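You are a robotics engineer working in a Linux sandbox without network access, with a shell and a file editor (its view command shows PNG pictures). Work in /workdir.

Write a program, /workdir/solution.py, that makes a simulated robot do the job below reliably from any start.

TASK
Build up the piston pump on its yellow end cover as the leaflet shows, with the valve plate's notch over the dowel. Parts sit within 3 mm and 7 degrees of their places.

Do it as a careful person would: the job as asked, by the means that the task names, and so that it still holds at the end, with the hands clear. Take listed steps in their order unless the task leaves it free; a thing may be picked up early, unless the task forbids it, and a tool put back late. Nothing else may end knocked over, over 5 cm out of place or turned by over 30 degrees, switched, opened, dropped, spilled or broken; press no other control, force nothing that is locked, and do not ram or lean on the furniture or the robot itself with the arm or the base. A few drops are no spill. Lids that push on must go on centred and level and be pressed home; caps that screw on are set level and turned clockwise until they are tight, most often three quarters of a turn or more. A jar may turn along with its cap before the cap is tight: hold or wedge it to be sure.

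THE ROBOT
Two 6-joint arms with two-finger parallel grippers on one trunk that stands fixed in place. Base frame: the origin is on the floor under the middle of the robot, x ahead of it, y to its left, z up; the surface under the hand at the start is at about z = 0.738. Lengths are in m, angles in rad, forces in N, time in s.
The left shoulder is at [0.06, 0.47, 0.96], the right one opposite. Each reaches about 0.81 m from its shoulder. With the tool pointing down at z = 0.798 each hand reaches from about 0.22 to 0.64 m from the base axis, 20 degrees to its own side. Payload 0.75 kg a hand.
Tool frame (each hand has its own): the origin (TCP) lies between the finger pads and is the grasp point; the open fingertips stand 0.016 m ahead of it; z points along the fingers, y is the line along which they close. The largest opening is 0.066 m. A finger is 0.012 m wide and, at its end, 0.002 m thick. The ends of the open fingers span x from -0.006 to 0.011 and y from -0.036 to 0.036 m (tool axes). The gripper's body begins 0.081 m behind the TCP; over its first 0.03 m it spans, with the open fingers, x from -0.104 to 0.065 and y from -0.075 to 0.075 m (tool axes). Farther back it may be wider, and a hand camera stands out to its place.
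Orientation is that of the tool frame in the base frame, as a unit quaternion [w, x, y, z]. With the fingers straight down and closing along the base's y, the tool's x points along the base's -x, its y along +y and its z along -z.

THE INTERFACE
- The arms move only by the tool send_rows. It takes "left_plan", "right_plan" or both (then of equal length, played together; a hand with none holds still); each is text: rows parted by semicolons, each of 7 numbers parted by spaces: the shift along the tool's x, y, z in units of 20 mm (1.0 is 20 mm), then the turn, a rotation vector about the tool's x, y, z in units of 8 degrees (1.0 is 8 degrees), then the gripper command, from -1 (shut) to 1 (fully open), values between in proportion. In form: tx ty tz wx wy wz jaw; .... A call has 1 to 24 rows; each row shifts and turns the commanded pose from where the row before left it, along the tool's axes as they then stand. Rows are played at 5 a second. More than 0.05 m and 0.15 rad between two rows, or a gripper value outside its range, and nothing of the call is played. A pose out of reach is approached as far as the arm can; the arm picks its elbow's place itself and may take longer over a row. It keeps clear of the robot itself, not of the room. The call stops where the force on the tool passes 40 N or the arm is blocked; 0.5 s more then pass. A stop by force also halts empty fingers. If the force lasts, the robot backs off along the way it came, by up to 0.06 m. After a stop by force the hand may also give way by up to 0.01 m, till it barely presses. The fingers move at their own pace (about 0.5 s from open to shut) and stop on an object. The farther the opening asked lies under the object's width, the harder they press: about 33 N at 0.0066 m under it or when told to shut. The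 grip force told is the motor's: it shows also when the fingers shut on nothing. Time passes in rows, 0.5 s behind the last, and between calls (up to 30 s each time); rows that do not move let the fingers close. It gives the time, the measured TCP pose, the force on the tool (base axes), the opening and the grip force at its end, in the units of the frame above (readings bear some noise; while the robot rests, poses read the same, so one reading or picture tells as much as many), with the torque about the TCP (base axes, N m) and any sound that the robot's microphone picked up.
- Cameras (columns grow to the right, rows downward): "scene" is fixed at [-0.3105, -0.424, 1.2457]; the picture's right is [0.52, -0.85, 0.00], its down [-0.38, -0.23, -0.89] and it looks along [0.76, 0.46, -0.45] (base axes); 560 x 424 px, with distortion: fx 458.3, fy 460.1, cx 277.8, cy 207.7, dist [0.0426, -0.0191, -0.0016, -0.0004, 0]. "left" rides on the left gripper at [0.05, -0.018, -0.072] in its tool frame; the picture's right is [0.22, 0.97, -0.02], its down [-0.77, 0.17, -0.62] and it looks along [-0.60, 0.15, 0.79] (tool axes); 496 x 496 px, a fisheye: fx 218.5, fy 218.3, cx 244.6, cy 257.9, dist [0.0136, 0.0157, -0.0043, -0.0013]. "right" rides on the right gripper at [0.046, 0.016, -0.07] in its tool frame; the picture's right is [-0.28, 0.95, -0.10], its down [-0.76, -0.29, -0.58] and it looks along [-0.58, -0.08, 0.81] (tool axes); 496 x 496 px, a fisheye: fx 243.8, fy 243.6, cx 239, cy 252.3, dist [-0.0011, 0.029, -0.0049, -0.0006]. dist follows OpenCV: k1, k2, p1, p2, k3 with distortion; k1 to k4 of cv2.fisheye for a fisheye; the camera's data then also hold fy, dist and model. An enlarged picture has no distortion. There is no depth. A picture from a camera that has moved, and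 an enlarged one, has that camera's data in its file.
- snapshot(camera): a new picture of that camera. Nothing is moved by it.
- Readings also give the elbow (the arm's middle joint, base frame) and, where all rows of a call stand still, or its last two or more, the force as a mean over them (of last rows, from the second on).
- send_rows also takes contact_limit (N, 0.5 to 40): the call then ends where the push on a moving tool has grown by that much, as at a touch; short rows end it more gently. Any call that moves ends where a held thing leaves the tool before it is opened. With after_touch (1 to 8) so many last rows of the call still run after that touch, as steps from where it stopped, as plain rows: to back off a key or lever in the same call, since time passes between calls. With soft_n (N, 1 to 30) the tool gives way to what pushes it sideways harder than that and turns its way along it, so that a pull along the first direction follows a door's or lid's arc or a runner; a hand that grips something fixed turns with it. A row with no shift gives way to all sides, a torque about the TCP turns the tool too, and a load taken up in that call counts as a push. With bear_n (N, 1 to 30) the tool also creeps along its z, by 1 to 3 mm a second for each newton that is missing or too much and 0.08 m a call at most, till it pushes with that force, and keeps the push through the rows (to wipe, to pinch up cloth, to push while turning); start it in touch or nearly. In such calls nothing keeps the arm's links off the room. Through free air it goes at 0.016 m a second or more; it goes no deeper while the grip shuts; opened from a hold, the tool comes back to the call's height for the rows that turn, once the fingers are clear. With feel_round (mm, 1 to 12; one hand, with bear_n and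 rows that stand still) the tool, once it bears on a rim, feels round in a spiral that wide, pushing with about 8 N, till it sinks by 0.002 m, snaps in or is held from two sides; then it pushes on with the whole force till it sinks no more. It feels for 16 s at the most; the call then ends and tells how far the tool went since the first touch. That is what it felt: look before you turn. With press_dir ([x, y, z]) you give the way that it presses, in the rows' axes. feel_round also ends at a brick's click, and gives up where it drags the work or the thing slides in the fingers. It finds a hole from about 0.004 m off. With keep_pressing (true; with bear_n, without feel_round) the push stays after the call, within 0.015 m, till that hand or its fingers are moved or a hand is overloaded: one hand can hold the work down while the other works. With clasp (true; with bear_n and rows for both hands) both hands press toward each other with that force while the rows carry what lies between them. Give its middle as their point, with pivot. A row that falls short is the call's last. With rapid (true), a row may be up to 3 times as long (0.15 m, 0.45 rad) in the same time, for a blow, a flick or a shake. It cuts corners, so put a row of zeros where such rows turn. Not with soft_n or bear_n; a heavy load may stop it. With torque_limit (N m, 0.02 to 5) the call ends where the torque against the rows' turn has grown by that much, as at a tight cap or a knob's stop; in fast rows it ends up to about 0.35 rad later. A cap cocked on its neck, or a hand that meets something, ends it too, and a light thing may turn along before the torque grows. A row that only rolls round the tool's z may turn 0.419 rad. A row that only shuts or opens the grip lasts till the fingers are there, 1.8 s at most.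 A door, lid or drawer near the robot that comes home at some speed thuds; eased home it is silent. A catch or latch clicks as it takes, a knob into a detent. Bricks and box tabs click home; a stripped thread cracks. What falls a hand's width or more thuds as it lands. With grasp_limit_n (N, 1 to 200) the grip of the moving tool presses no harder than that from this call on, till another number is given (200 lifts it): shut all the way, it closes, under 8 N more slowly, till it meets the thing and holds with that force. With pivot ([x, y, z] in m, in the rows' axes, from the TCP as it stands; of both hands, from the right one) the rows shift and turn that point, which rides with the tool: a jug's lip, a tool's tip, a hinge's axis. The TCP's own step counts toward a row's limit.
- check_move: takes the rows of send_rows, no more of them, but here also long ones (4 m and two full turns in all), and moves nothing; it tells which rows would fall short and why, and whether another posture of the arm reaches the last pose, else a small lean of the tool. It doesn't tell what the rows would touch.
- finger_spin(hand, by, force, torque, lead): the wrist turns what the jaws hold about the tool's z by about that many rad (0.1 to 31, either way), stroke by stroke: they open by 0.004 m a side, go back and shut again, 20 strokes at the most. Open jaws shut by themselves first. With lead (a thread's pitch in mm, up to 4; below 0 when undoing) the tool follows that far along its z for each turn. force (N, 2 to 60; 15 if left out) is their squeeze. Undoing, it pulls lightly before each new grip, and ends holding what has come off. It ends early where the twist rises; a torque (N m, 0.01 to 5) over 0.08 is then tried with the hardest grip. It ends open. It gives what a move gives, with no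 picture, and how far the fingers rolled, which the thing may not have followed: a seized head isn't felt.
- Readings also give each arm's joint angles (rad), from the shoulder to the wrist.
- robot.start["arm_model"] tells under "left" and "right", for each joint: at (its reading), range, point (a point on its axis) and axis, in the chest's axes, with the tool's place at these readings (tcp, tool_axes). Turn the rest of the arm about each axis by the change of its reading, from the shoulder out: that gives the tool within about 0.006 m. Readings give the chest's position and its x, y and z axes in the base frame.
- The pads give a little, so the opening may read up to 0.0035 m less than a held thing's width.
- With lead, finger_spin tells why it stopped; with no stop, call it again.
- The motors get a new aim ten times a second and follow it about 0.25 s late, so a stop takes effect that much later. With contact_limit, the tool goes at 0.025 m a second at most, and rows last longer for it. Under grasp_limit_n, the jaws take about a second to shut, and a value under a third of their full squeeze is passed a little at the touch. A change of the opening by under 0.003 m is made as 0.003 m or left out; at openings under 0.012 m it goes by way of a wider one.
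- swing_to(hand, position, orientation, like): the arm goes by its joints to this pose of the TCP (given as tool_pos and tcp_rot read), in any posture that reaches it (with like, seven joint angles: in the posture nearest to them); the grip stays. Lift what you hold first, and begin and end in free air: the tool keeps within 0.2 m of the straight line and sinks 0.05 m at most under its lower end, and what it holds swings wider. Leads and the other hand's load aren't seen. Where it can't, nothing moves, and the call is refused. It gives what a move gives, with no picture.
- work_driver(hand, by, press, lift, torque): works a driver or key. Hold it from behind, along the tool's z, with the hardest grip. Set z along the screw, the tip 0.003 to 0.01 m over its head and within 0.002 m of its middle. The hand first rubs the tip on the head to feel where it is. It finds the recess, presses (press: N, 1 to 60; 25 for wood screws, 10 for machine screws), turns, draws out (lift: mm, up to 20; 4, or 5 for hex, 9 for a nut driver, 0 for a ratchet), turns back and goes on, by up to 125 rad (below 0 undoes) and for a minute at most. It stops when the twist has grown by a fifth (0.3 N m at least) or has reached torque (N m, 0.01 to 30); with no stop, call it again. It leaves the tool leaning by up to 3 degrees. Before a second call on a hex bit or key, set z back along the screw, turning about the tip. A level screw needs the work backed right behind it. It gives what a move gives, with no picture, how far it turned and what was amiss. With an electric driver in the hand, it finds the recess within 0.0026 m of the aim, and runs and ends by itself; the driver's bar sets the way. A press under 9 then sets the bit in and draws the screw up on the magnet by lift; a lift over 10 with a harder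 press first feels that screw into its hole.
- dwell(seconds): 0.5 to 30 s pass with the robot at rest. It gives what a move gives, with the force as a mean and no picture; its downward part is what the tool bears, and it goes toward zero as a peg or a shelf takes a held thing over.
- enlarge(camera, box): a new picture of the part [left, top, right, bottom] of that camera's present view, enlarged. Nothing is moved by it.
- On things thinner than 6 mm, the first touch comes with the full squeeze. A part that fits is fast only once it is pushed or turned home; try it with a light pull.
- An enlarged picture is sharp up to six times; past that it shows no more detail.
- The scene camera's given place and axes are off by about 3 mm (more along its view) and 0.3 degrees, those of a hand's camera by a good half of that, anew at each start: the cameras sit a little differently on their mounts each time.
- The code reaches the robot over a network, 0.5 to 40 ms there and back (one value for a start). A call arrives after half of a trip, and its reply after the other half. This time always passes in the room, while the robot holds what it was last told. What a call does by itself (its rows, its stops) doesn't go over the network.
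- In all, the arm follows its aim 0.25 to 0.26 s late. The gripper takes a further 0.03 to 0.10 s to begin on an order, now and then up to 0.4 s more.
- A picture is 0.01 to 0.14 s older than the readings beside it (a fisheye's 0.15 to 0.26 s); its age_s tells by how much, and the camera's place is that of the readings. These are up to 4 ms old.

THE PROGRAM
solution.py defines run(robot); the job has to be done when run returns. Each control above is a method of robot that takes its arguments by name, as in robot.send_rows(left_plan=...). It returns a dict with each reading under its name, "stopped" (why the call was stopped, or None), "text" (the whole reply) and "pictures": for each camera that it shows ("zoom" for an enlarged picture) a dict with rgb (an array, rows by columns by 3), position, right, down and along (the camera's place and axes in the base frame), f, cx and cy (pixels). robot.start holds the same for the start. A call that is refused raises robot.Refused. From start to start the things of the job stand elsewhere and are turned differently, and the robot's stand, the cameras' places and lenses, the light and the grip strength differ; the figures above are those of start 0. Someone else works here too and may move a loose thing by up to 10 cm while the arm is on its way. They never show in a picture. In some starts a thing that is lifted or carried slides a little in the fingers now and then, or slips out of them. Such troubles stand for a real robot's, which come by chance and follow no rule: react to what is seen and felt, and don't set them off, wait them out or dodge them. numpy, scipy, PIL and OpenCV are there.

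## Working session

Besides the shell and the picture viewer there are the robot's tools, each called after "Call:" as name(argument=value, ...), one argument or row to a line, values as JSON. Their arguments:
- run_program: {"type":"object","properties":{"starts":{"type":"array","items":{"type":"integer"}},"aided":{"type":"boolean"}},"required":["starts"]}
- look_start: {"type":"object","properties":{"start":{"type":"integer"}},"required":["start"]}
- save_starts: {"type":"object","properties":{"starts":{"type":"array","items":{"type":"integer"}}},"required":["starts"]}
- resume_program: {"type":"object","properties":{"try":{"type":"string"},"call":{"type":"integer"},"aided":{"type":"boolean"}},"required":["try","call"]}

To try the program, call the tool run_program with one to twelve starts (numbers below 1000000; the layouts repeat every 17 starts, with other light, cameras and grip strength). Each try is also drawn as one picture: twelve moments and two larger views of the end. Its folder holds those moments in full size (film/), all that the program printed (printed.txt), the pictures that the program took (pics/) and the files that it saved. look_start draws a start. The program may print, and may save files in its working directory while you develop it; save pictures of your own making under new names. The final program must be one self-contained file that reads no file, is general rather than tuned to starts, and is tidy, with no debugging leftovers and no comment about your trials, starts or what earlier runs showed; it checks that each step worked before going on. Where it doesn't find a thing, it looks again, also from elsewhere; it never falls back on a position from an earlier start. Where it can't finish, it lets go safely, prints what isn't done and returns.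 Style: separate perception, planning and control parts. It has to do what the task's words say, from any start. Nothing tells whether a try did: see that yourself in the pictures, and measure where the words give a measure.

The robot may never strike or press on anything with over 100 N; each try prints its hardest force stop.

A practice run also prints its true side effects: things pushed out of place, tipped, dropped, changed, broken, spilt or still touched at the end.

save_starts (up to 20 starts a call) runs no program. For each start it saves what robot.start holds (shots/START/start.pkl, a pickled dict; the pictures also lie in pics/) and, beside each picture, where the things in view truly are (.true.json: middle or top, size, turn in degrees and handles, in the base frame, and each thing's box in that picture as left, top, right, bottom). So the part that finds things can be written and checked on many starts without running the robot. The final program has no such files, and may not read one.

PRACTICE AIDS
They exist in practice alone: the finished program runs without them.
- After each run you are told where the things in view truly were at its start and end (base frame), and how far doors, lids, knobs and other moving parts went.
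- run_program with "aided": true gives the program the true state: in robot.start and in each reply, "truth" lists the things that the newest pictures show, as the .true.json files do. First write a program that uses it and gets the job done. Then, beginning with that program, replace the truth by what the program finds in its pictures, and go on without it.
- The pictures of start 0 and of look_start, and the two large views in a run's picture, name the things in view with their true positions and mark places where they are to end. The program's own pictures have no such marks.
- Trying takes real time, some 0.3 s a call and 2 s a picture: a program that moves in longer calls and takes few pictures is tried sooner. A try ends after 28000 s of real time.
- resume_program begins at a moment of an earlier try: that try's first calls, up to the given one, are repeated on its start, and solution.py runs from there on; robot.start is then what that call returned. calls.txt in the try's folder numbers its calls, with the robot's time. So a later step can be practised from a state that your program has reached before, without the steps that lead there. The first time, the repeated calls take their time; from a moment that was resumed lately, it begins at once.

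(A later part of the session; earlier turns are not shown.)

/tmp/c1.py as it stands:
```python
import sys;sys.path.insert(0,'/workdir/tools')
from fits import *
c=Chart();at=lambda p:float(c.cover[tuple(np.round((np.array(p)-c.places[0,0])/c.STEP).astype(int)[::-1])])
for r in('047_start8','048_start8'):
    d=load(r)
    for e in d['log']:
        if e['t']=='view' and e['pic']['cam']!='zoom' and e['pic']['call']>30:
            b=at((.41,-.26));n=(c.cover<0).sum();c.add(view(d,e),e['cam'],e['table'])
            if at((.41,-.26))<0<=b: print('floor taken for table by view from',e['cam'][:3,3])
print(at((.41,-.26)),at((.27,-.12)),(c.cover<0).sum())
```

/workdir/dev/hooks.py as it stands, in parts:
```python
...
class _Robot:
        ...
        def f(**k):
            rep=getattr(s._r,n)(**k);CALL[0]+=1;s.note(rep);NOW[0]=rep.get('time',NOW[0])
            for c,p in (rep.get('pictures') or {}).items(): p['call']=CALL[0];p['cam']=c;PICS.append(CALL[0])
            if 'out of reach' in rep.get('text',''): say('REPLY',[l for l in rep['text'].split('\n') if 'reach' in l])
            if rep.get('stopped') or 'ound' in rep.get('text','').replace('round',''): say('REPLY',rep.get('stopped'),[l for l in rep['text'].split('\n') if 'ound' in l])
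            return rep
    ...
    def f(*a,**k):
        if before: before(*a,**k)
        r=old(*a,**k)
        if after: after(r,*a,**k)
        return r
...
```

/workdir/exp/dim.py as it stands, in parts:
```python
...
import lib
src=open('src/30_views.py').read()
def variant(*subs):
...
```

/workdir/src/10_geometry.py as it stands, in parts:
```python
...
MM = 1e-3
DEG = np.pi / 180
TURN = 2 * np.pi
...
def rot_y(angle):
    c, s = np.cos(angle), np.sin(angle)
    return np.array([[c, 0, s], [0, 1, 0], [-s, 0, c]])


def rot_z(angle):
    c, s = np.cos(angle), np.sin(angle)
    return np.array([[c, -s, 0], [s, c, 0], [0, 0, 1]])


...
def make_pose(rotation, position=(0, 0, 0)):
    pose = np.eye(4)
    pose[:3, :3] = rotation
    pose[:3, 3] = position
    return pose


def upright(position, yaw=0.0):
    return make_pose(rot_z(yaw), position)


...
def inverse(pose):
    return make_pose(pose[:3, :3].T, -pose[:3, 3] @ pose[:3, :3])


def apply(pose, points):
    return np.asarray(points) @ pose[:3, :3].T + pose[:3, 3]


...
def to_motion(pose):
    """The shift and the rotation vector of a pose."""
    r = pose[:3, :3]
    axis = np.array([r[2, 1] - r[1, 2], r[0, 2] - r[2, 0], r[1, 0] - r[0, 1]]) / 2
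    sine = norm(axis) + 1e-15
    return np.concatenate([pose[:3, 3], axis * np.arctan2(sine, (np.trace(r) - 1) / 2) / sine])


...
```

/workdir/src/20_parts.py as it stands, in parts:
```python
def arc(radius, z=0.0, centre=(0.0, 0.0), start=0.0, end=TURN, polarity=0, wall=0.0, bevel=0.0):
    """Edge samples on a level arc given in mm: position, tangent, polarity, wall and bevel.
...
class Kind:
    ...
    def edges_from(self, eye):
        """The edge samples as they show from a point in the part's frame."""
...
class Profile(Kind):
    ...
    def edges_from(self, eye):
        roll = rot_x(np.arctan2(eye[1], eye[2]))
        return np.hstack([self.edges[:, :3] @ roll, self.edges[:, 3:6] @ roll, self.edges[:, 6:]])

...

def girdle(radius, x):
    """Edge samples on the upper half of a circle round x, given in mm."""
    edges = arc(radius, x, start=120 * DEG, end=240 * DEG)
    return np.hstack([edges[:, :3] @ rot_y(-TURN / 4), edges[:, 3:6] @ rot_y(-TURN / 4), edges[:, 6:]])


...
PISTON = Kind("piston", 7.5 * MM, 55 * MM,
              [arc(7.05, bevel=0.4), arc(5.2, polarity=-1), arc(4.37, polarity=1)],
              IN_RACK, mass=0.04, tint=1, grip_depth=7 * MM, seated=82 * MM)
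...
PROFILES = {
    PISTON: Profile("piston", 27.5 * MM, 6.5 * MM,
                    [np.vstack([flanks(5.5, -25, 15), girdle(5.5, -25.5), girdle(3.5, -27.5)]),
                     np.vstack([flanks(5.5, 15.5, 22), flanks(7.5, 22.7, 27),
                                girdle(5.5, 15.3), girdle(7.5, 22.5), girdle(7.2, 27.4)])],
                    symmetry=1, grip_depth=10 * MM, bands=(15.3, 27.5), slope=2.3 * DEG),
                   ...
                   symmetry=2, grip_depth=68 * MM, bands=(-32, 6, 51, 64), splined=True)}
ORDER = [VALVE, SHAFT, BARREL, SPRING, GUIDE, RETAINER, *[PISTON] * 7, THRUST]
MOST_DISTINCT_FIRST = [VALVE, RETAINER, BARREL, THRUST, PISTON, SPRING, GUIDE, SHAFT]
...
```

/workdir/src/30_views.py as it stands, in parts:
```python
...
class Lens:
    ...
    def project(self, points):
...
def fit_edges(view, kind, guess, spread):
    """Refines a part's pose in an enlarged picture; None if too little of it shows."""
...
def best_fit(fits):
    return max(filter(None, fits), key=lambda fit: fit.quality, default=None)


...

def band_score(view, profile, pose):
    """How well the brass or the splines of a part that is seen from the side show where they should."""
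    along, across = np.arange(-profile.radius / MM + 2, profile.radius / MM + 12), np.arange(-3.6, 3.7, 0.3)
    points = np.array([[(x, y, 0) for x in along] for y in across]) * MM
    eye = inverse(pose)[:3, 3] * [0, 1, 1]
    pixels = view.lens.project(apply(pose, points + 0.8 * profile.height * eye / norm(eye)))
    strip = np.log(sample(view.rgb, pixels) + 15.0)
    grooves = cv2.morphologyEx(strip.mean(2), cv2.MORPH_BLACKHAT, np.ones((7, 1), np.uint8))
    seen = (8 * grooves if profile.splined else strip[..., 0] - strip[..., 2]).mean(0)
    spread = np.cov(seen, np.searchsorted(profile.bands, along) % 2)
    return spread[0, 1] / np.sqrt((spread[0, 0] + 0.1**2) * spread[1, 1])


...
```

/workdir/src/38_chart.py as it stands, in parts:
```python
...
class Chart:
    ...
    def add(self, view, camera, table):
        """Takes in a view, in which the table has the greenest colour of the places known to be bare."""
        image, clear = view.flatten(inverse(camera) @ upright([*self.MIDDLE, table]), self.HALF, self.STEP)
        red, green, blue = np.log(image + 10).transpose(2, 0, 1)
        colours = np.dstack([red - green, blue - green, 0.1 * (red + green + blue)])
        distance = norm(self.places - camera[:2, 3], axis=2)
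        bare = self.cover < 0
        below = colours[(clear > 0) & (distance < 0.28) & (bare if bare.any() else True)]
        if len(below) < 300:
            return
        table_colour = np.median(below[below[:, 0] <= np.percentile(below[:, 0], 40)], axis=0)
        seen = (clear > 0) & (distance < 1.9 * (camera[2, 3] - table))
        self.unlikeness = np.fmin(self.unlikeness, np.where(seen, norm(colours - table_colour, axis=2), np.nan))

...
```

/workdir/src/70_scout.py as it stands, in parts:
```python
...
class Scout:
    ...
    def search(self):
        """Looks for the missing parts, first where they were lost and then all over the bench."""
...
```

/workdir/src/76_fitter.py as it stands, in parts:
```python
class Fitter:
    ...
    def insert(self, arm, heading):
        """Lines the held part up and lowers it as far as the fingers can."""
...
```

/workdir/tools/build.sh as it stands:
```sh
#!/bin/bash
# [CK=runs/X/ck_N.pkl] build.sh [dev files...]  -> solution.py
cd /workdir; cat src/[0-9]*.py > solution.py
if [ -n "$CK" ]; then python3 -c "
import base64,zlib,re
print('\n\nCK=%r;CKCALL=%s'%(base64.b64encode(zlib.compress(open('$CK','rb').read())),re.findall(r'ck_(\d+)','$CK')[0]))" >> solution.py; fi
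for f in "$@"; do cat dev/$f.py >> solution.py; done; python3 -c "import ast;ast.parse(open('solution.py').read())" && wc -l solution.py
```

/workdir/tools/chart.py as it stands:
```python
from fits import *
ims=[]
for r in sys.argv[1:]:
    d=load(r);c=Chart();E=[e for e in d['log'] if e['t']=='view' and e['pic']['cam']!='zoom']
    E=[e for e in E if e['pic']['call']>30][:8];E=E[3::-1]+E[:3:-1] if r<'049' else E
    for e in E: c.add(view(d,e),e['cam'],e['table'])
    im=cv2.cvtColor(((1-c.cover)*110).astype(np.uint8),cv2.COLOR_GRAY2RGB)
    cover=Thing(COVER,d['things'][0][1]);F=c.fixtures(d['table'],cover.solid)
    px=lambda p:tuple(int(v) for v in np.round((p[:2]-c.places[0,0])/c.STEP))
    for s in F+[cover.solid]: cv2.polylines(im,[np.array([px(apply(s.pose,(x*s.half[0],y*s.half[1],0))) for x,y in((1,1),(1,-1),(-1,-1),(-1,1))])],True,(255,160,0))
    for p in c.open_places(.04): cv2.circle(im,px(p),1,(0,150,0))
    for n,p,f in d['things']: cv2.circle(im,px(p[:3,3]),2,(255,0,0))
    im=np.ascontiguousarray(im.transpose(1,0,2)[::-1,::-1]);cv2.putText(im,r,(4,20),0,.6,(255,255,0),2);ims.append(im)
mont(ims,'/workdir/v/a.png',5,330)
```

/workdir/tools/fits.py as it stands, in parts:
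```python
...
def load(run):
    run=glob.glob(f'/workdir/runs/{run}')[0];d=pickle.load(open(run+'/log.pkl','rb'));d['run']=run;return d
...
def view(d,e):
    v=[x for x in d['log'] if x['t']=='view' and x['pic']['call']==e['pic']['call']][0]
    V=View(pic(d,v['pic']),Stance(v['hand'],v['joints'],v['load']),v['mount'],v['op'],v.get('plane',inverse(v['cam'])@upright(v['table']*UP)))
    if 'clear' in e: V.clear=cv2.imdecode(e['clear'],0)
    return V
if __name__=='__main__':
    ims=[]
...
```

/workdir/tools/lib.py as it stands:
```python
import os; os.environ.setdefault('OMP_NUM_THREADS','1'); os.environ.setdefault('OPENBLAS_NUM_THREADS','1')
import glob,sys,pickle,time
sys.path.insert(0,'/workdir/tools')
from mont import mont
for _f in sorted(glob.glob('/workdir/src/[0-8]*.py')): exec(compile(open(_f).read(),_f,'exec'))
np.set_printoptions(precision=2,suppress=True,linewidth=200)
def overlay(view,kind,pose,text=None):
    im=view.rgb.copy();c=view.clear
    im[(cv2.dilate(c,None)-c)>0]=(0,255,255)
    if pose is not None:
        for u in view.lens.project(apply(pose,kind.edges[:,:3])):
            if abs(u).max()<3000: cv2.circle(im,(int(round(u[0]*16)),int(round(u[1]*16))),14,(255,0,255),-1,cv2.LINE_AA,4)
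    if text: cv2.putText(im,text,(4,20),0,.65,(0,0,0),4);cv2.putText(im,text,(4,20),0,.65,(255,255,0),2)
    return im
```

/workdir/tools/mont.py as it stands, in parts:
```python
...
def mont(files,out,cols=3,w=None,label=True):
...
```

View /workdir/v/a.png

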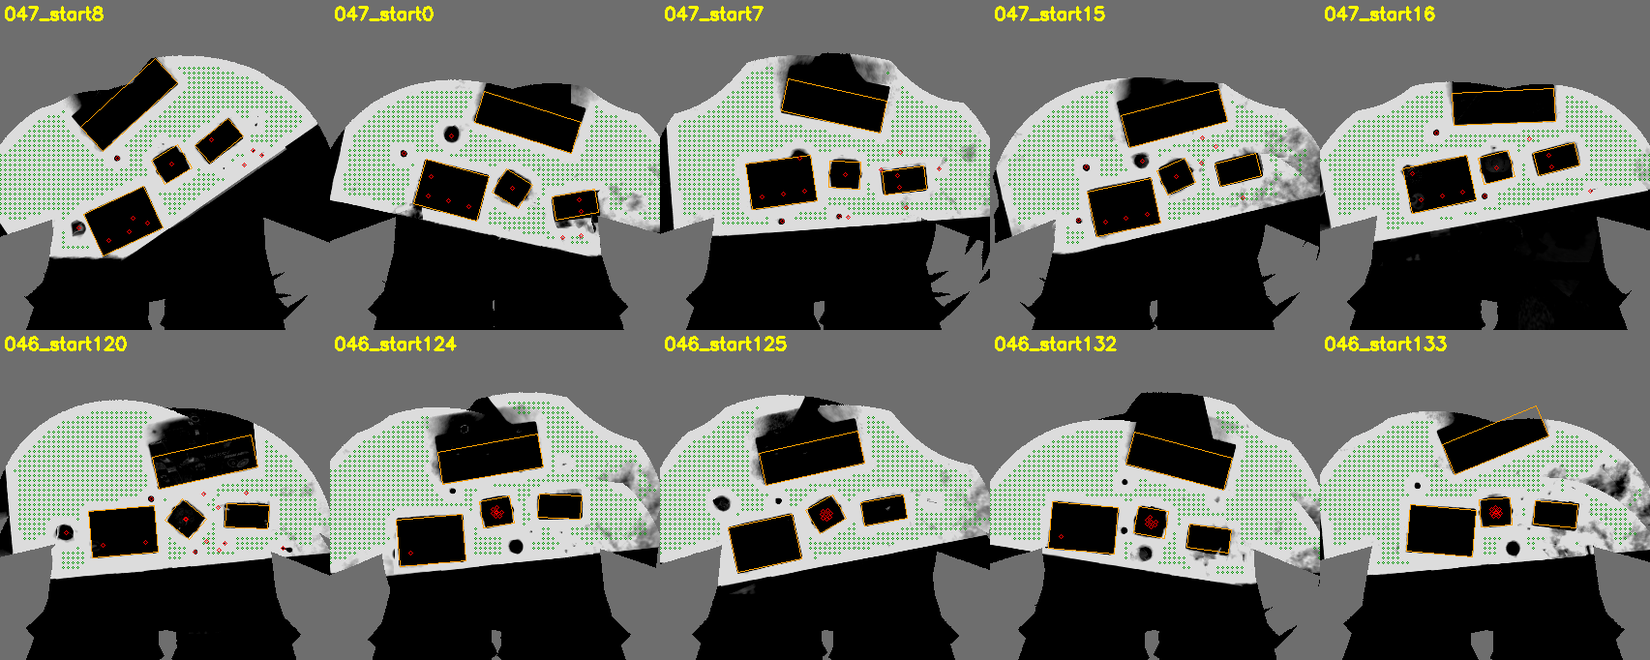

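```bash
cd /workdir; python3 - <<'E'
from tools.sub import sub
sub('38_chart.py',"np.percentile(below[:, 0], 40)]","np.percentile(below[:, 0], 75 if bare.any() else 40)]")
sub('38_chart.py',"in which the table has the greenest colour of the places known to be bare.","taking the table's colour from the greener of the places known to be bare.")
E
python3 /tmp/c1.py; (cd tools; python3 chart.py 047_start{0,16} 046_start{125,132,133}); tools/build.sh hooks x_show; python3 -c "print([(s,s%17) for s in range(136,154)])"
```

```text
1.0 1.0 35238
2703 solution.py
[(136, 0), (137, 1), (138, 2), (139, 3), (140, 4), (141, 5), (142, 6), (143, 7), (144, 8), (145, 9), (146, 10), (147, 11), (148, 12), (149, 13), (150, 14), (151, 15), (152, 16), (153, 0)]
```

Call:
run_program(
  starts=[136,137,143,144,151,152],
)

```text
start 136: the program ran to its end; ended at 1433 s after 1263 calls; force stops 0; side effects: none; picture: runs/049_start136/film.png
truly, at the start (base frame, m): valve plate middle [0.4, 0.194, 0.765], turned 22.0 degrees; cylinder barrel middle [0.671, 0.183, 0.765], turned -27.0 degrees; barrel spring middle [0.501, 0.265, 0.758], turned 157.0 degrees; ball guide middle [0.595, 0.38, 0.751], turned 25.0 degrees; retainer plate middle [0.38, 0.108, 0.763], turned 76.0 degrees; drive shaft middle [0.417, -0.388, 0.812], turned -79.0 degrees; thrust plate middle [0.421, 0.279, 0.766], turned -1.0 degrees; pump piston middle [0.282, -0.06, 0.77], turned -112.0 degrees; pump piston middle [0.252, -0.28, 0.77], turned -88.0 degrees; pump piston middle [0.362, -0.353, 0.774], turned -48.0 degrees; pump piston middle [0.263, -0.355, 0.77], turned -37.0 degrees; pump piston middle [0.536, -0.181, 0.77], turned -76.0 degrees; pump piston middle [0.397,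 -0.164, 0.77], turned -95.0 degrees; pump piston middle [0.411, -0.347, 0.774], turned 35.0 degrees; pump end cover middle [0.456, -0.071, 0.762], turned -121.0 degrees; parts board middle [0.447, 0.182, 0.753], turned -104.0 degrees
truly, at the end (base frame, m): valve plate middle [0.457, -0.072, 0.779], turned -123.0 degrees; cylinder barrel middle [0.457, -0.072, 0.805], turned 35.0 degrees; barrel spring middle [0.457, -0.073, 0.833], turned -146.0 degrees; ball guide middle [0.458, -0.073, 0.847], turned 110.0 degrees; retainer plate middle [0.458, -0.073, 0.849], turned -170.0 degrees; drive shaft middle [0.458, -0.073, 0.818], turned -121.0 degrees; thrust plate middle [0.459, -0.074, 0.862], turned -6.0 degrees; pump piston middle [0.445, -0.087, 0.83], turned -129.0 degrees; pump piston middle [0.438, -0.071, 0.83], turned -104.0 degrees; pump piston middle [0.461, -0.092, 0.829], turned -63.0 degrees; pump piston middle [0.475, -0.082, 0.83], turned 51.0 degrees; pump piston middle [0.463, -0.054, 0.83], turned 91.0 degrees; pump piston middle [0.446, -0.057, 0.83], turned -67.0 degrees; piston block middle [0.383, -0.327, 0.758], turned -82.0 degrees; parts board middle [0.447, 0.182, 0.753], turned -103.0 degrees; pump end cover middle [0.457, -0.072, 0.762], turned -120.0 degrees
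Trying again: the retainer plate sits tight on its spigot
The pump is built up.

start 137: the program ran to its end; ended at 1533 s after 1376 calls; force stops 0; side effects: none; picture: runs/049_start137/film.png
truly, at the start (base frame, m): valve plate middle [0.353, 0.166, 0.762], turned -117.0 degrees; cylinder barrel middle [0.399, 0.404, 0.762], turned -154.0 degrees; barrel spring middle [0.319, -0.126, 0.746], turned 77.0 degrees; ball guide middle [0.537, 0.054, 0.748], turned -9.0 degrees; retainer plate middle [0.359, 0.078, 0.761], turned 94.0 degrees; drive shaft middle [0.488, -0.4, 0.809], turned 135.0 degrees; thrust plate middle [0.346, 0.254, 0.763], turned 71.0 degrees; pump piston middle [0.361, -0.173, 0.768], turned 40.0 degrees; pump piston middle [0.352, -0.249, 0.768], turned -156.0 degrees; pump piston middle [0.323, -0.227, 0.768], turned -110.0 degrees; pump piston middle [0.331, -0.489, 0.768], turned 5.0 degrees; pump piston middle [0.556, -0.164, 0.768], turned 115.0 degrees; pump piston middle [0.502, -0.221, 0.768], turned -159.0 degrees; pump piston middle [0.561, -0.34, 0.768], turned 98.0 degrees; pump end cover middle [0.453, -0.089, 0.76], turned -130.0 degrees; piston block middle [0.464, -0.337, 0.755], turned -91.0 degrees
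truly, at the end (base frame, m): valve plate middle [0.452, -0.09, 0.776], turned -131.0 degrees; cylinder barrel middle [0.453, -0.09, 0.802], turned -129.0 degrees; barrel spring middle [0.452, -0.091, 0.83], turned 111.0 degrees; ball guide middle [0.452, -0.09, 0.844], turned 55.0 degrees; retainer plate middle [0.452, -0.09, 0.847], turned 128.0 degrees; drive shaft middle [0.452, -0.09, 0.816], turned 75.0 degrees; thrust plate middle [0.452, -0.09, 0.86], turned -15.0 degrees; pump piston middle [0.468, -0.102, 0.827], turned 85.0 degrees; pump piston middle [0.437, -0.102, 0.827], turned -162.0 degrees; pump piston middle [0.452, -0.11, 0.827], turned 42.0 degrees; pump piston middle [0.434, -0.086, 0.827], turned 22.0 degrees; pump piston middle [0.472, -0.086, 0.827], turned -54.0 degrees; pump piston middle [0.444, -0.072, 0.827], turned -30.0 degrees; piston block middle [0.463, -0.336, 0.755], turned -92.0 degrees; parts board middle [0.4, 0.169, 0.751], turned -86.0 degrees; pump end cover middle [0.453, -0.089, 0.76], turned -130.0 degrees
Trying again: the retainer plate sits tight on its spigot
Trying again: the retainer plate sits tight on its spigot
The pump is built up.

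start 143: the program ran to its end; ended at 1679 s after 1492 calls; force stops 0; side effects: none; picture: runs/049_start143/film.png
truly, at the start (base frame, m): valve plate middle [0.444, 0.083, 0.753], turned 96.0 degrees; cylinder barrel middle [0.579, 0.1, 0.762], turned 24.0 degrees; barrel spring middle [0.339, -0.061, 0.737], turned 131.0 degrees; ball guide middle [0.32, 0.175, 0.739], turned -171.0 degrees; retainer plate middle [0.433, 0.17, 0.751], turned 93.0 degrees; drive shaft middle [0.514, -0.389, 0.8], turned -68.0 degrees; thrust plate middle [0.422, 0.257, 0.754], turned 63.0 degrees; pump piston middle [0.337, -0.097, 0.758], turned 75.0 degrees; pump piston middle [0.456, -0.31, 0.762], turned 119.0 degrees; pump piston middle [0.374, -0.337, 0.758], turned -86.0 degrees; pump piston middle [0.533, -0.475, 0.758], turned 144.0 degrees; pump piston middle [0.53, -0.236, 0.758], turned 100.0 degrees; pump piston middle [0.506, -0.305, 0.762], turned -66.0 degrees; pump piston middle [0.602, -0.316, 0.758], turned -28.0 degrees; piston block middle [0.483, -0.329, 0.746], turned -85.0 degrees; pump end cover middle [0.51, -0.087, 0.75], turned -93.0 degrees
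truly, at the end (base frame, m): valve plate middle [0.51, -0.088, 0.767], turned -93.0 degrees; cylinder barrel middle [0.51, -0.088, 0.793], turned 62.0 degrees; barrel spring middle [0.51, -0.088, 0.821], turned 168.0 degrees; ball guide middle [0.51, -0.088, 0.835], turned -101.0 degrees; retainer plate middle [0.51, -0.088, 0.837], turned 114.0 degrees; drive shaft middle [0.51, -0.088, 0.806], turned -73.0 degrees; thrust plate middle [0.511, -0.089, 0.85], turned 23.0 degrees; pump piston middle [0.529, -0.088, 0.818], turned 157.0 degrees; pump piston middle [0.493, -0.079, 0.818], turned -172.0 degrees; pump piston middle [0.506, -0.069, 0.817], turned 27.0 degrees; pump piston middle [0.505, -0.107, 0.817], turned 115.0 degrees; pump piston middle [0.492, -0.096, 0.818], turned -100.0 degrees; pump piston middle [0.522, -0.104, 0.818], turned 44.0 degrees; piston block middle [0.48, -0.329, 0.746], turned -86.0 degrees; parts board middle [0.48, 0.178, 0.741], turned -83.0 degrees; pump end cover middle [0.51, -0.088, 0.75], turned -93.0 degrees
Trying again: stopped in row 4 (left hand): the held thing left the tool; the commanded pose is now the measured one
Trying again: the ball guide is not to be seen on the pump
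Trying again: the ball guide cannot be made out in the fingers
The pump is built up.

start 144: the program ran to its end; ended at 1490 s after 1308 calls; force stops 0; side effects: none; picture: runs/049_start144/film.png
truly, at the start (base frame, m): valve plate middle [0.318, 0.069, 0.768], turned 165.0 degrees; cylinder barrel middle [0.295, 0.353, 0.768], turned -167.0 degrees; barrel spring middle [0.337, 0.129, 0.761], turned -56.0 degrees; ball guide middle [0.583, 0.195, 0.754], turned -78.0 degrees; retainer plate middle [0.281, 0.148, 0.767], turned 120.0 degrees; drive shaft middle [0.709, -0.261, 0.815], turned 48.0 degrees; thrust plate middle [0.246, 0.229, 0.769], turned 142.0 degrees; pump piston middle [0.555, -0.328, 0.774], turned -10.0 degrees; pump piston middle [0.541, -0.245, 0.774], turned -139.0 degrees; pump piston middle [0.596, -0.403, 0.774], turned 15.0 degrees; pump piston middle [0.719, -0.377, 0.774], turned -145.0 degrees; pump piston middle [0.643, 0.007, 0.774], turned 97.0 degrees; pump piston middle [0.658, -0.194, 0.778], turned -132.0 degrees; pump piston middle [0.612, -0.367, 0.774], turned 118.0 degrees; parts board middle [0.326, 0.169, 0.757], turned -66.0 degrees; pump end cover middle [0.558, -0.027, 0.765], turned -58.0 degrees
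truly, at the end (base frame, m): valve plate middle [0.558, -0.028, 0.782], turned -58.0 degrees; cylinder barrel middle [0.559, -0.028, 0.808], turned -6.0 degrees; barrel spring middle [0.559, -0.029, 0.836], turned -38.0 degrees; ball guide middle [0.559, -0.029, 0.85], turned -54.0 degrees; retainer plate middle [0.559, -0.029, 0.853], turned 148.0 degrees; drive shaft middle [0.559, -0.028, 0.821], turned 16.0 degrees; thrust plate middle [0.56, -0.029, 0.866], turned -147.0 degrees; pump piston middle [0.577, -0.035, 0.833], turned 99.0 degrees; pump piston middle [0.549, -0.045, 0.833], turned -136.0 degrees; pump piston middle [0.545, -0.015, 0.833], turned -51.0 degrees; pump piston middle [0.54, -0.031, 0.833], turned 170.0 degrees; pump piston middle [0.565, -0.047, 0.833], turned -178.0 degrees; parts board middle [0.325, 0.169, 0.757], turned -66.0 degrees; piston block middle [0.652, -0.227, 0.761], turned -54.0 degrees
Trying again: the cylinder barrel is no longer where it was
The pump is built up.

start 151: the program ran to its end; ended at 1756 s after 1551 calls; force stops 1, the hardest at 40 N; side effects: none; picture: runs/049_start151/film.png
truly, at the start (base frame, m): valve plate middle [0.345, 0.037, 0.766], turned -37.0 degrees; cylinder barrel middle [0.562, 0.061, 0.766], turned 4.0 degrees; barrel spring middle [0.315, 0.319, 0.75], turned 141.0 degrees; ball guide middle [0.534, 0.29, 0.752], turned 99.0 degrees; retainer plate middle [0.328, 0.123, 0.764], turned 94.0 degrees; drive shaft middle [0.571, -0.392, 0.813], turned -81.0 degrees; thrust plate middle [0.308, 0.209, 0.767], turned 122.0 degrees; pump piston middle [0.405, -0.116, 0.771], turned -150.0 degrees; pump piston middle [0.527, -0.183, 0.771], turned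 6.0 degrees; pump piston middle [0.378, -0.276, 0.771], turned 66.0 degrees; pump piston middle [0.415, -0.36, 0.771], turned 171.0 degrees; pump piston middle [0.559, -0.188, 0.771], turned 105.0 degrees; pump piston middle [0.627, -0.246, 0.771], turned 64.0 degrees; pump piston middle [0.661, -0.19, 0.771], turned -154.0 degrees; parts board middle [0.374, 0.133, 0.754], turned -78.0 degrees; pump end cover middle [0.502, -0.083, 0.763], turned -66.0 degrees
truly, at the end (base frame, m): valve plate middle [0.502, -0.083, 0.78], turned -67.0 degrees; cylinder barrel middle [0.501, -0.083, 0.806], turned 87.0 degrees; ball guide middle [0.501, -0.083, 0.848], turned -162.0 degrees; retainer plate middle [0.501, -0.083, 0.85], turned -169.0 degrees; drive shaft middle [0.502, -0.083, 0.819], turned -92.0 degrees; thrust plate middle [0.502, -0.084, 0.865], turned 138.0 degrees; pump piston middle [0.488, -0.098, 0.831], turned -19.0 degrees; pump piston middle [0.506, -0.064, 0.832], turned -133.0 degrees; pump piston middle [0.49, -0.067, 0.832], turned 48.0 degrees; pump piston middle [0.481, -0.082, 0.831], turned 36.0 degrees; pump piston middle [0.518, -0.092, 0.832], turned -179.0 degrees; pump piston middle [0.504, -0.102, 0.83], turned -124.0 degrees; piston block middle [0.532, -0.337, 0.759], turned -75.0 degrees; parts board middle [0.374, 0.133, 0.754], turned -78.0 degrees; pump end cover middle [0.502, -0.083, 0.763], turned -66.0 degrees
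Trying again: stopped in row 1 (left hand): the held thing left the tool; the commanded pose is now the measured one
Trying again: stopped in row 2 (left hand): the held thing left the tool; the commanded pose is now the measured one
Trying again: stopped in row 2 (left hand): the force on the tool passed its limit at 40 N (the readings are from after the stop); the commanded pose is now the measured one
Trying again: stopped in row 1 (left hand): the held thing left the tool; the commanded pose is now the measured one
The pump is built up.

start 152: the program ran to its end; ended at 1523 s after 1346 calls; force stops 0; side effects: none; picture: runs/049_start152/film.png
truly, at the start (base frame, m): valve plate middle [0.423, 0.176, 0.754], turned 169.0 degrees; cylinder barrel middle [0.517, 0.299, 0.763], turned -1.0 degrees; barrel spring middle [0.686, 0.199, 0.738], turned 116.0 degrees; ball guide middle [0.423, -0.001, 0.74], turned 75.0 degrees; retainer plate middle [0.441, 0.09, 0.753], turned -77.0 degrees; drive shaft middle [0.614, -0.35, 0.801], turned 74.0 degrees; thrust plate middle [0.406, 0.262, 0.755], turned -1.0 degrees; pump piston middle [0.453, -0.236, 0.76], turned -79.0 degrees; pump piston middle [0.544, -0.281, 0.764], turned -9.0 degrees; pump piston middle [0.457, -0.337, 0.76], turned -145.0 degrees; pump piston middle [0.445, -0.44, 0.76], turned -77.0 degrees; pump piston middle [0.623, -0.038, 0.76], turned -154.0 degrees; pump piston middle [0.593, -0.268, 0.764], turned -6.0 degrees; pump piston middle [0.661, -0.185, 0.76], turned 21.0 degrees; parts board middle [0.47, 0.185, 0.743], turned -79.0 degrees; piston block middle [0.574, -0.295, 0.747], turned -75.0 degrees
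truly, at the end (base frame, m): valve plate middle [0.541, -0.05, 0.768], turned -77.0 degrees; cylinder barrel middle [0.542, -0.051, 0.794], turned 29.0 degrees; barrel spring middle [0.542, -0.051, 0.822], turned -160.0 degrees; ball guide middle [0.542, -0.052, 0.836], turned -172.0 degrees; retainer plate middle [0.542, -0.051, 0.839], turned 27.0 degrees; drive shaft middle [0.542, -0.051, 0.807], turned 31.0 degrees; thrust plate middle [0.542, -0.053, 0.852], turned 1.0 degrees; pump piston middle [0.533, -0.034, 0.819], turned 118.0 degrees; pump piston middle [0.561, -0.046, 0.819], turned 130.0 degrees; pump piston middle [0.527, -0.064, 0.819], turned -177.0 degrees; pump piston middle [0.523, -0.048, 0.819], turned -146.0 degrees; pump piston middle [0.55, -0.033, 0.819], turned 37.0 degrees; pump piston middle [0.558, -0.062, 0.819], turned 96.0 degrees; pump piston middle [0.543, -0.07, 0.819], turned 46.0 degrees; piston block middle [0.573, -0.292, 0.747], turned -76.0 degrees; parts board middle [0.47, 0.182, 0.743], turned -79.0 degrees
Trying again: the arm cannot go there
Trying again: something is in the way
The pump is built up.
```

```bash
cd /workdir; cat > tools/sw.py <<'E'
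import re,glob,sys,pickle,numpy as np
for r in sorted(glob.glob('/workdir/runs/'+sys.argv[1])):
    kind=None;seq=[]
    for l in open(r+'/trace.txt'):
        if 'PICK' in l:
            kind='piston' in l;on=False
            if kind: seq.append('|')
        if not kind: continue
        if m:=re.search(r'^ *(\d+).*SWING (\w+) \[ *\S+ +(\S+)',l): seq.append('S%.1f'%float(m[3]) if m[2]=='True' else 'S?'+m[1])
        if 'ENTER False' in l: seq.append('miss')
        if (m:=re.search(r'PRESS left (\S+) force 12',l)) and float(m[1])>8.9: seq.append('P'+m[1])
    print(r[-3:],' '.join(seq))
E
python3 tools/sw.py '049*'
```

```text
136 | S0.8 | S2.2 | S-1.2 | S1.0 | S0.9 | S-0.5 | S-3.3
137 | S0.4 | S-6.0 | S0.3 | S-0.7 | S-5.2 | S-4.7 | S-8.1
143 | S0.3 | S-6.6 | S-8.2 | S0.1 miss S-3.4 | S1.3 | S-2.9 | S-3.8
144 | | S0.5 | S1.0 | S-0.3 | S0.2 | S0.4 | S1.1 | S0.2
151 | S-3.6 | S1.4 | S-3.6 miss S-3.4 | S2.4 | S-0.2 | S1.1 | S-0.3 | S-1.0 | S0.2 | S0.2
152 | | S0.9 | S0.7 | S3.2 | S1.9 | S-0.8 | S1.5 | S-0.2
```

```bash
cd /workdir; cat > tools/swv.py <<'E'
from fits import *
def cases(pat):
    for r in sorted(glob.glob('/workdir/runs/'+pat)):
        d=load(r.split('/')[-1])
        for e in d['log']:
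            if e['t']=='swing':
                v=[x for x in d['log'] if x['t']=='view' and x['pic']['call']==e['call'] and x['hand']=='left']
                if v: yield r[-3:],e,view(d,v[0]),v[0]['cam']
def swung(e,a):
    h=e['hold'];return e['tool']@make_pose(rot_y(np.arctan2(-h[2,2],h[0,2])+a),h[:3,3])@upright((-.0275,0,0))
def draw(V,K,P,txt):
    im=V.rgb.copy();c=V.clear;im[(cv2.dilate(c,None)-c)>0]=(0,255,255)
    for u in V.lens.project(apply(P,K.edges_from(inverse(P)[:3,3])[:,:3])): cv2.circle(im,(int(u[0]*16),int(u[1]*16)),22,(255,0,255),-1,cv2.LINE_AA,4)
    cv2.putText(im,txt,(4,26),0,.9,(255,255,0),2);return im
if __name__=='__main__':
    ims=[draw(V,PROFILES[PISTON],inverse(cam)@swung(e,0),'%s %d'%(r,e['call'])) for r,e,V,cam in cases('049*')]
    mont([ims[i] for i in(0,6,8,13,15,16,17,18,24,29,31,42)],'/workdir/v/a.png',4,400)
E
cd tools; python3 swv.py
```

```text
(no output)
```

View /workdir/v/a.png

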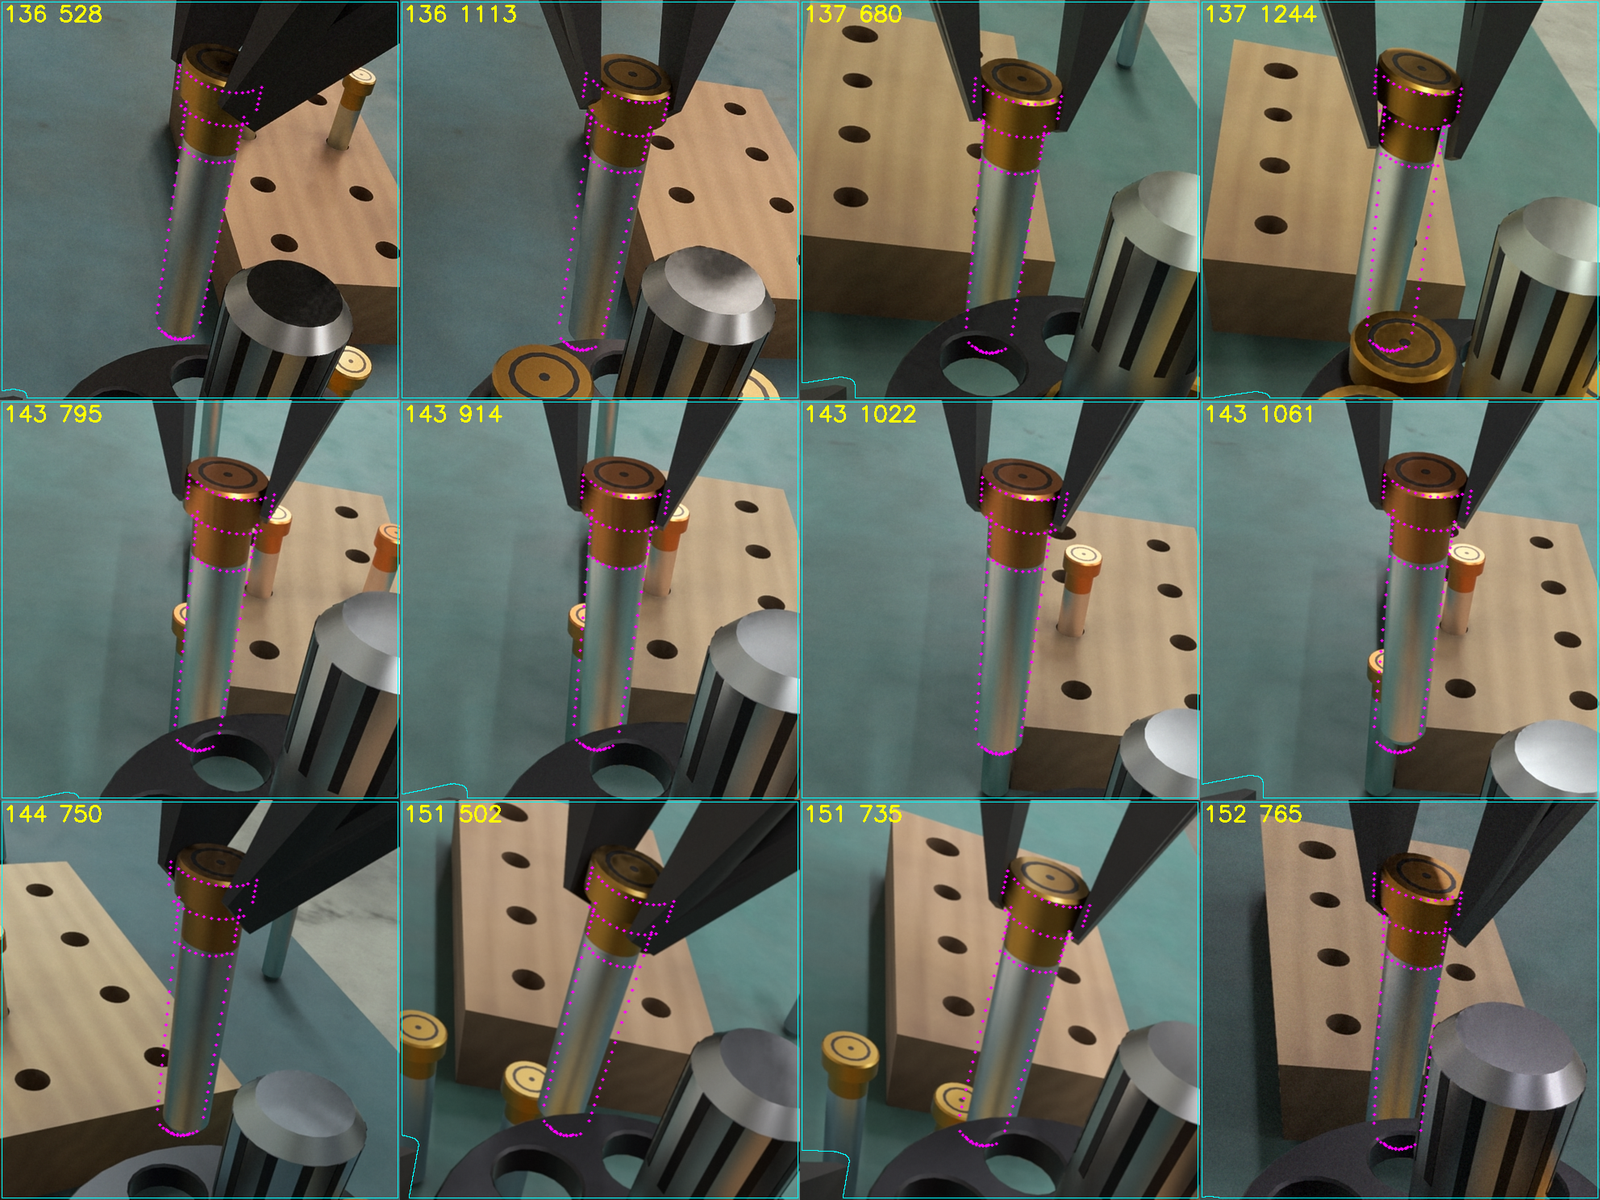

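```bash
cd /workdir; python3 - <<'E'
from tools.sub import sub
sub('20_parts.py','''def girdle(radius, x):
    """Edge samples on the upper half of a circle round x, given in mm."""
    edges = arc(radius, x, start=120 * DEG, end=240 * DEG)
''','''def girdle(radius, x, span=TURN / 3, polarity=0):
    """Edge samples on the upper part of a circle round x, given in mm."""
    edges = arc(radius, x, start=np.pi - span / 2, end=np.pi + span / 2, polarity=polarity)
''')
sub('20_parts.py','ORDER = [','''HELD_PISTON = replace(PROFILES[PISTON], curves=[
    *PROFILES[PISTON].curves, np.vstack([girdle(5.2, 27.5, TURN, -1), girdle(4.37, 27.5, TURN, 1)])])
ORDER = [''')
sub('30_views.py','def band_score(','''def locate_swung(view, hanging):
    """The best fit of a held piston that may have swung about y through its head, or None."""
    head, spread = upright((HELD_PISTON.radius, 0, 0)), np.array([1.2 * MM] * 3 + [0.1 * DEG, 3 * DEG, 2 * DEG])
    guesses = [hanging @ head @ make_pose(rot_y(swing) @ rot_z(lean)) @ inverse(head)
               for swing in np.arange(-24, 25, 3) * DEG for lean in np.array([-3, 0, 3]) * DEG]
    return best_fit(fit_edges(view, HELD_PISTON, guess, spread) for guess in guesses)


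def band_score(''')
E
cat > /tmp/sw2.py <<'E'
import sys;sys.path.insert(0,'/workdir/tools')
from swv import *
ims=[];last=None
for r,e,V,cam in cases('049*'):
    g=inverse(cam)@swung(e,0);t0=time.time();f=locate_swung(V,g);m=to_motion(inverse(g)@f.pose)
    if r!=last: print('\n',r,'%.1fs'%(time.time()-t0),end=' ');last=r
    print('q%.2f %.1f/%.1f |'%(f.quality,m[4]/DEG,m[5]/DEG),end=' ');ims.append(draw(V,HELD_PISTON,f.pose,'%s %.1f %.1f'%(r,m[4]/DEG,m[5]/DEG)))
mont([ims[i] for i in(0,6,8,13,17,18,29,31)],'/workdir/v/a.png',4,400)
E
python3 /tmp/sw2.py
```

```text
 136 0.5s q0.56 1.0/0.5 | q0.71 0.9/0.7 | q0.74 -0.6/0.6 | q0.51 -2.7/-1.9 | q0.76 1.5/-0.7 | q0.36 -12.8/2.4 | q0.73 0.6/1.9 | 
 137 0.5s q0.71 0.1/0.0 | q0.64 1.8/-1.2 | q0.70 0.7/-1.0 | q0.70 1.4/-1.2 | q0.64 1.3/-3.4 | q0.64 1.0/1.4 | q0.67 1.1/-5.3 | 
 143 0.5s q0.77 0.3/-0.1 | q0.66 1.1/2.0 | q0.70 -0.5/2.2 | q0.79 0.6/1.0 | q0.81 -2.7/1.8 | q0.68 1.3/0.6 | q0.71 -1.1/-1.0 | q0.59 1.0/1.0 | 
 144 0.5s q0.69 0.4/0.3 | q0.70 0.4/-1.0 | q0.64 -0.2/0.5 | q0.67 0.1/0.5 | q0.71 0.3/0.9 | q0.76 1.1/1.6 | q0.63 0.4/-0.9 | 
 151 0.5s q0.64 0.7/-0.9 | q0.56 -3.5/-0.8 | q0.68 1.6/2.5 | q0.74 -2.9/2.8 | q0.69 2.4/-0.8 | q0.76 0.2/0.7 | q0.77 1.1/0.9 | q0.72 0.4/-1.5 | q0.74 -0.4/-1.6 | q0.79 0.3/-0.3 | q0.62 1.0/0.8 | 
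 152 0.5s q0.54 0.6/-0.6 | q0.66 0.6/-0.7 | q0.72 1.3/-3.4 | q0.68 1.2/-2.8 | q0.75 -0.3/-0.7 | q0.72 2.3/-1.9 | q0.71 0.4/-0.2 | 
```

```bash
cd /workdir; ls; wc -l src/*.py dev/*.py; cat tools/build.sh; ls runs | tail -20
```

```text
dev
exp
pics
runs
shots
solution.py
src
start0
tools
v
   240 src/10_geometry.py
   157 src/20_parts.py
   342 src/30_views.py
   114 src/35_calibration.py
    70 src/38_chart.py
   300 src/40_bench.py
   288 src/50_planning.py
    95 src/55_pump.py
   320 src/60_control.py
    43 src/65_mover.py
   105 src/70_scout.py
   115 src/72_steady.py
   153 src/74_handler.py
   140 src/76_fitter.py
   124 src/78_job.py
    15 src/90_run.py
    29 dev/aided.py
    88 dev/hooks.py
    15 dev/resume.py
     9 dev/x1.py
    14 dev/x1base.py
    38 dev/x_lay.py
    11 dev/x_lim.py
    12 dev/x_raise.py
     4 dev/x_show.py
    12 dev/x_tip.py
    37 dev/x_twohand.py
  2890 total
#!/bin/bash
# [CK=runs/X/ck_N.pkl] build.sh [dev files...]  -> solution.py
cd /workdir; cat src/[0-9]*.py > solution.py
if [ -n "$CK" ]; then python3 -c "
import base64,zlib,re
print('\n\nCK=%r;CKCALL=%s'%(base64.b64encode(zlib.compress(open('$CK','rb').read())),re.findall(r'ck_(\d+)','$CK')[0]))" >> solution.py; fi
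for f in "$@"; do cat dev/$f.py >> solution.py; done; python3 -c "import ast;ast.parse(open('solution.py').read())" && wc -l solution.py
046_start129
046_start130
046_start131
046_start132
046_start133
047_start0
047_start15
047_start16
047_start3
047_start5
047_start7
047_start8
047_start9
048_start8
049_start136
049_start137
049_start143
049_start144
049_start151
049_start152
```

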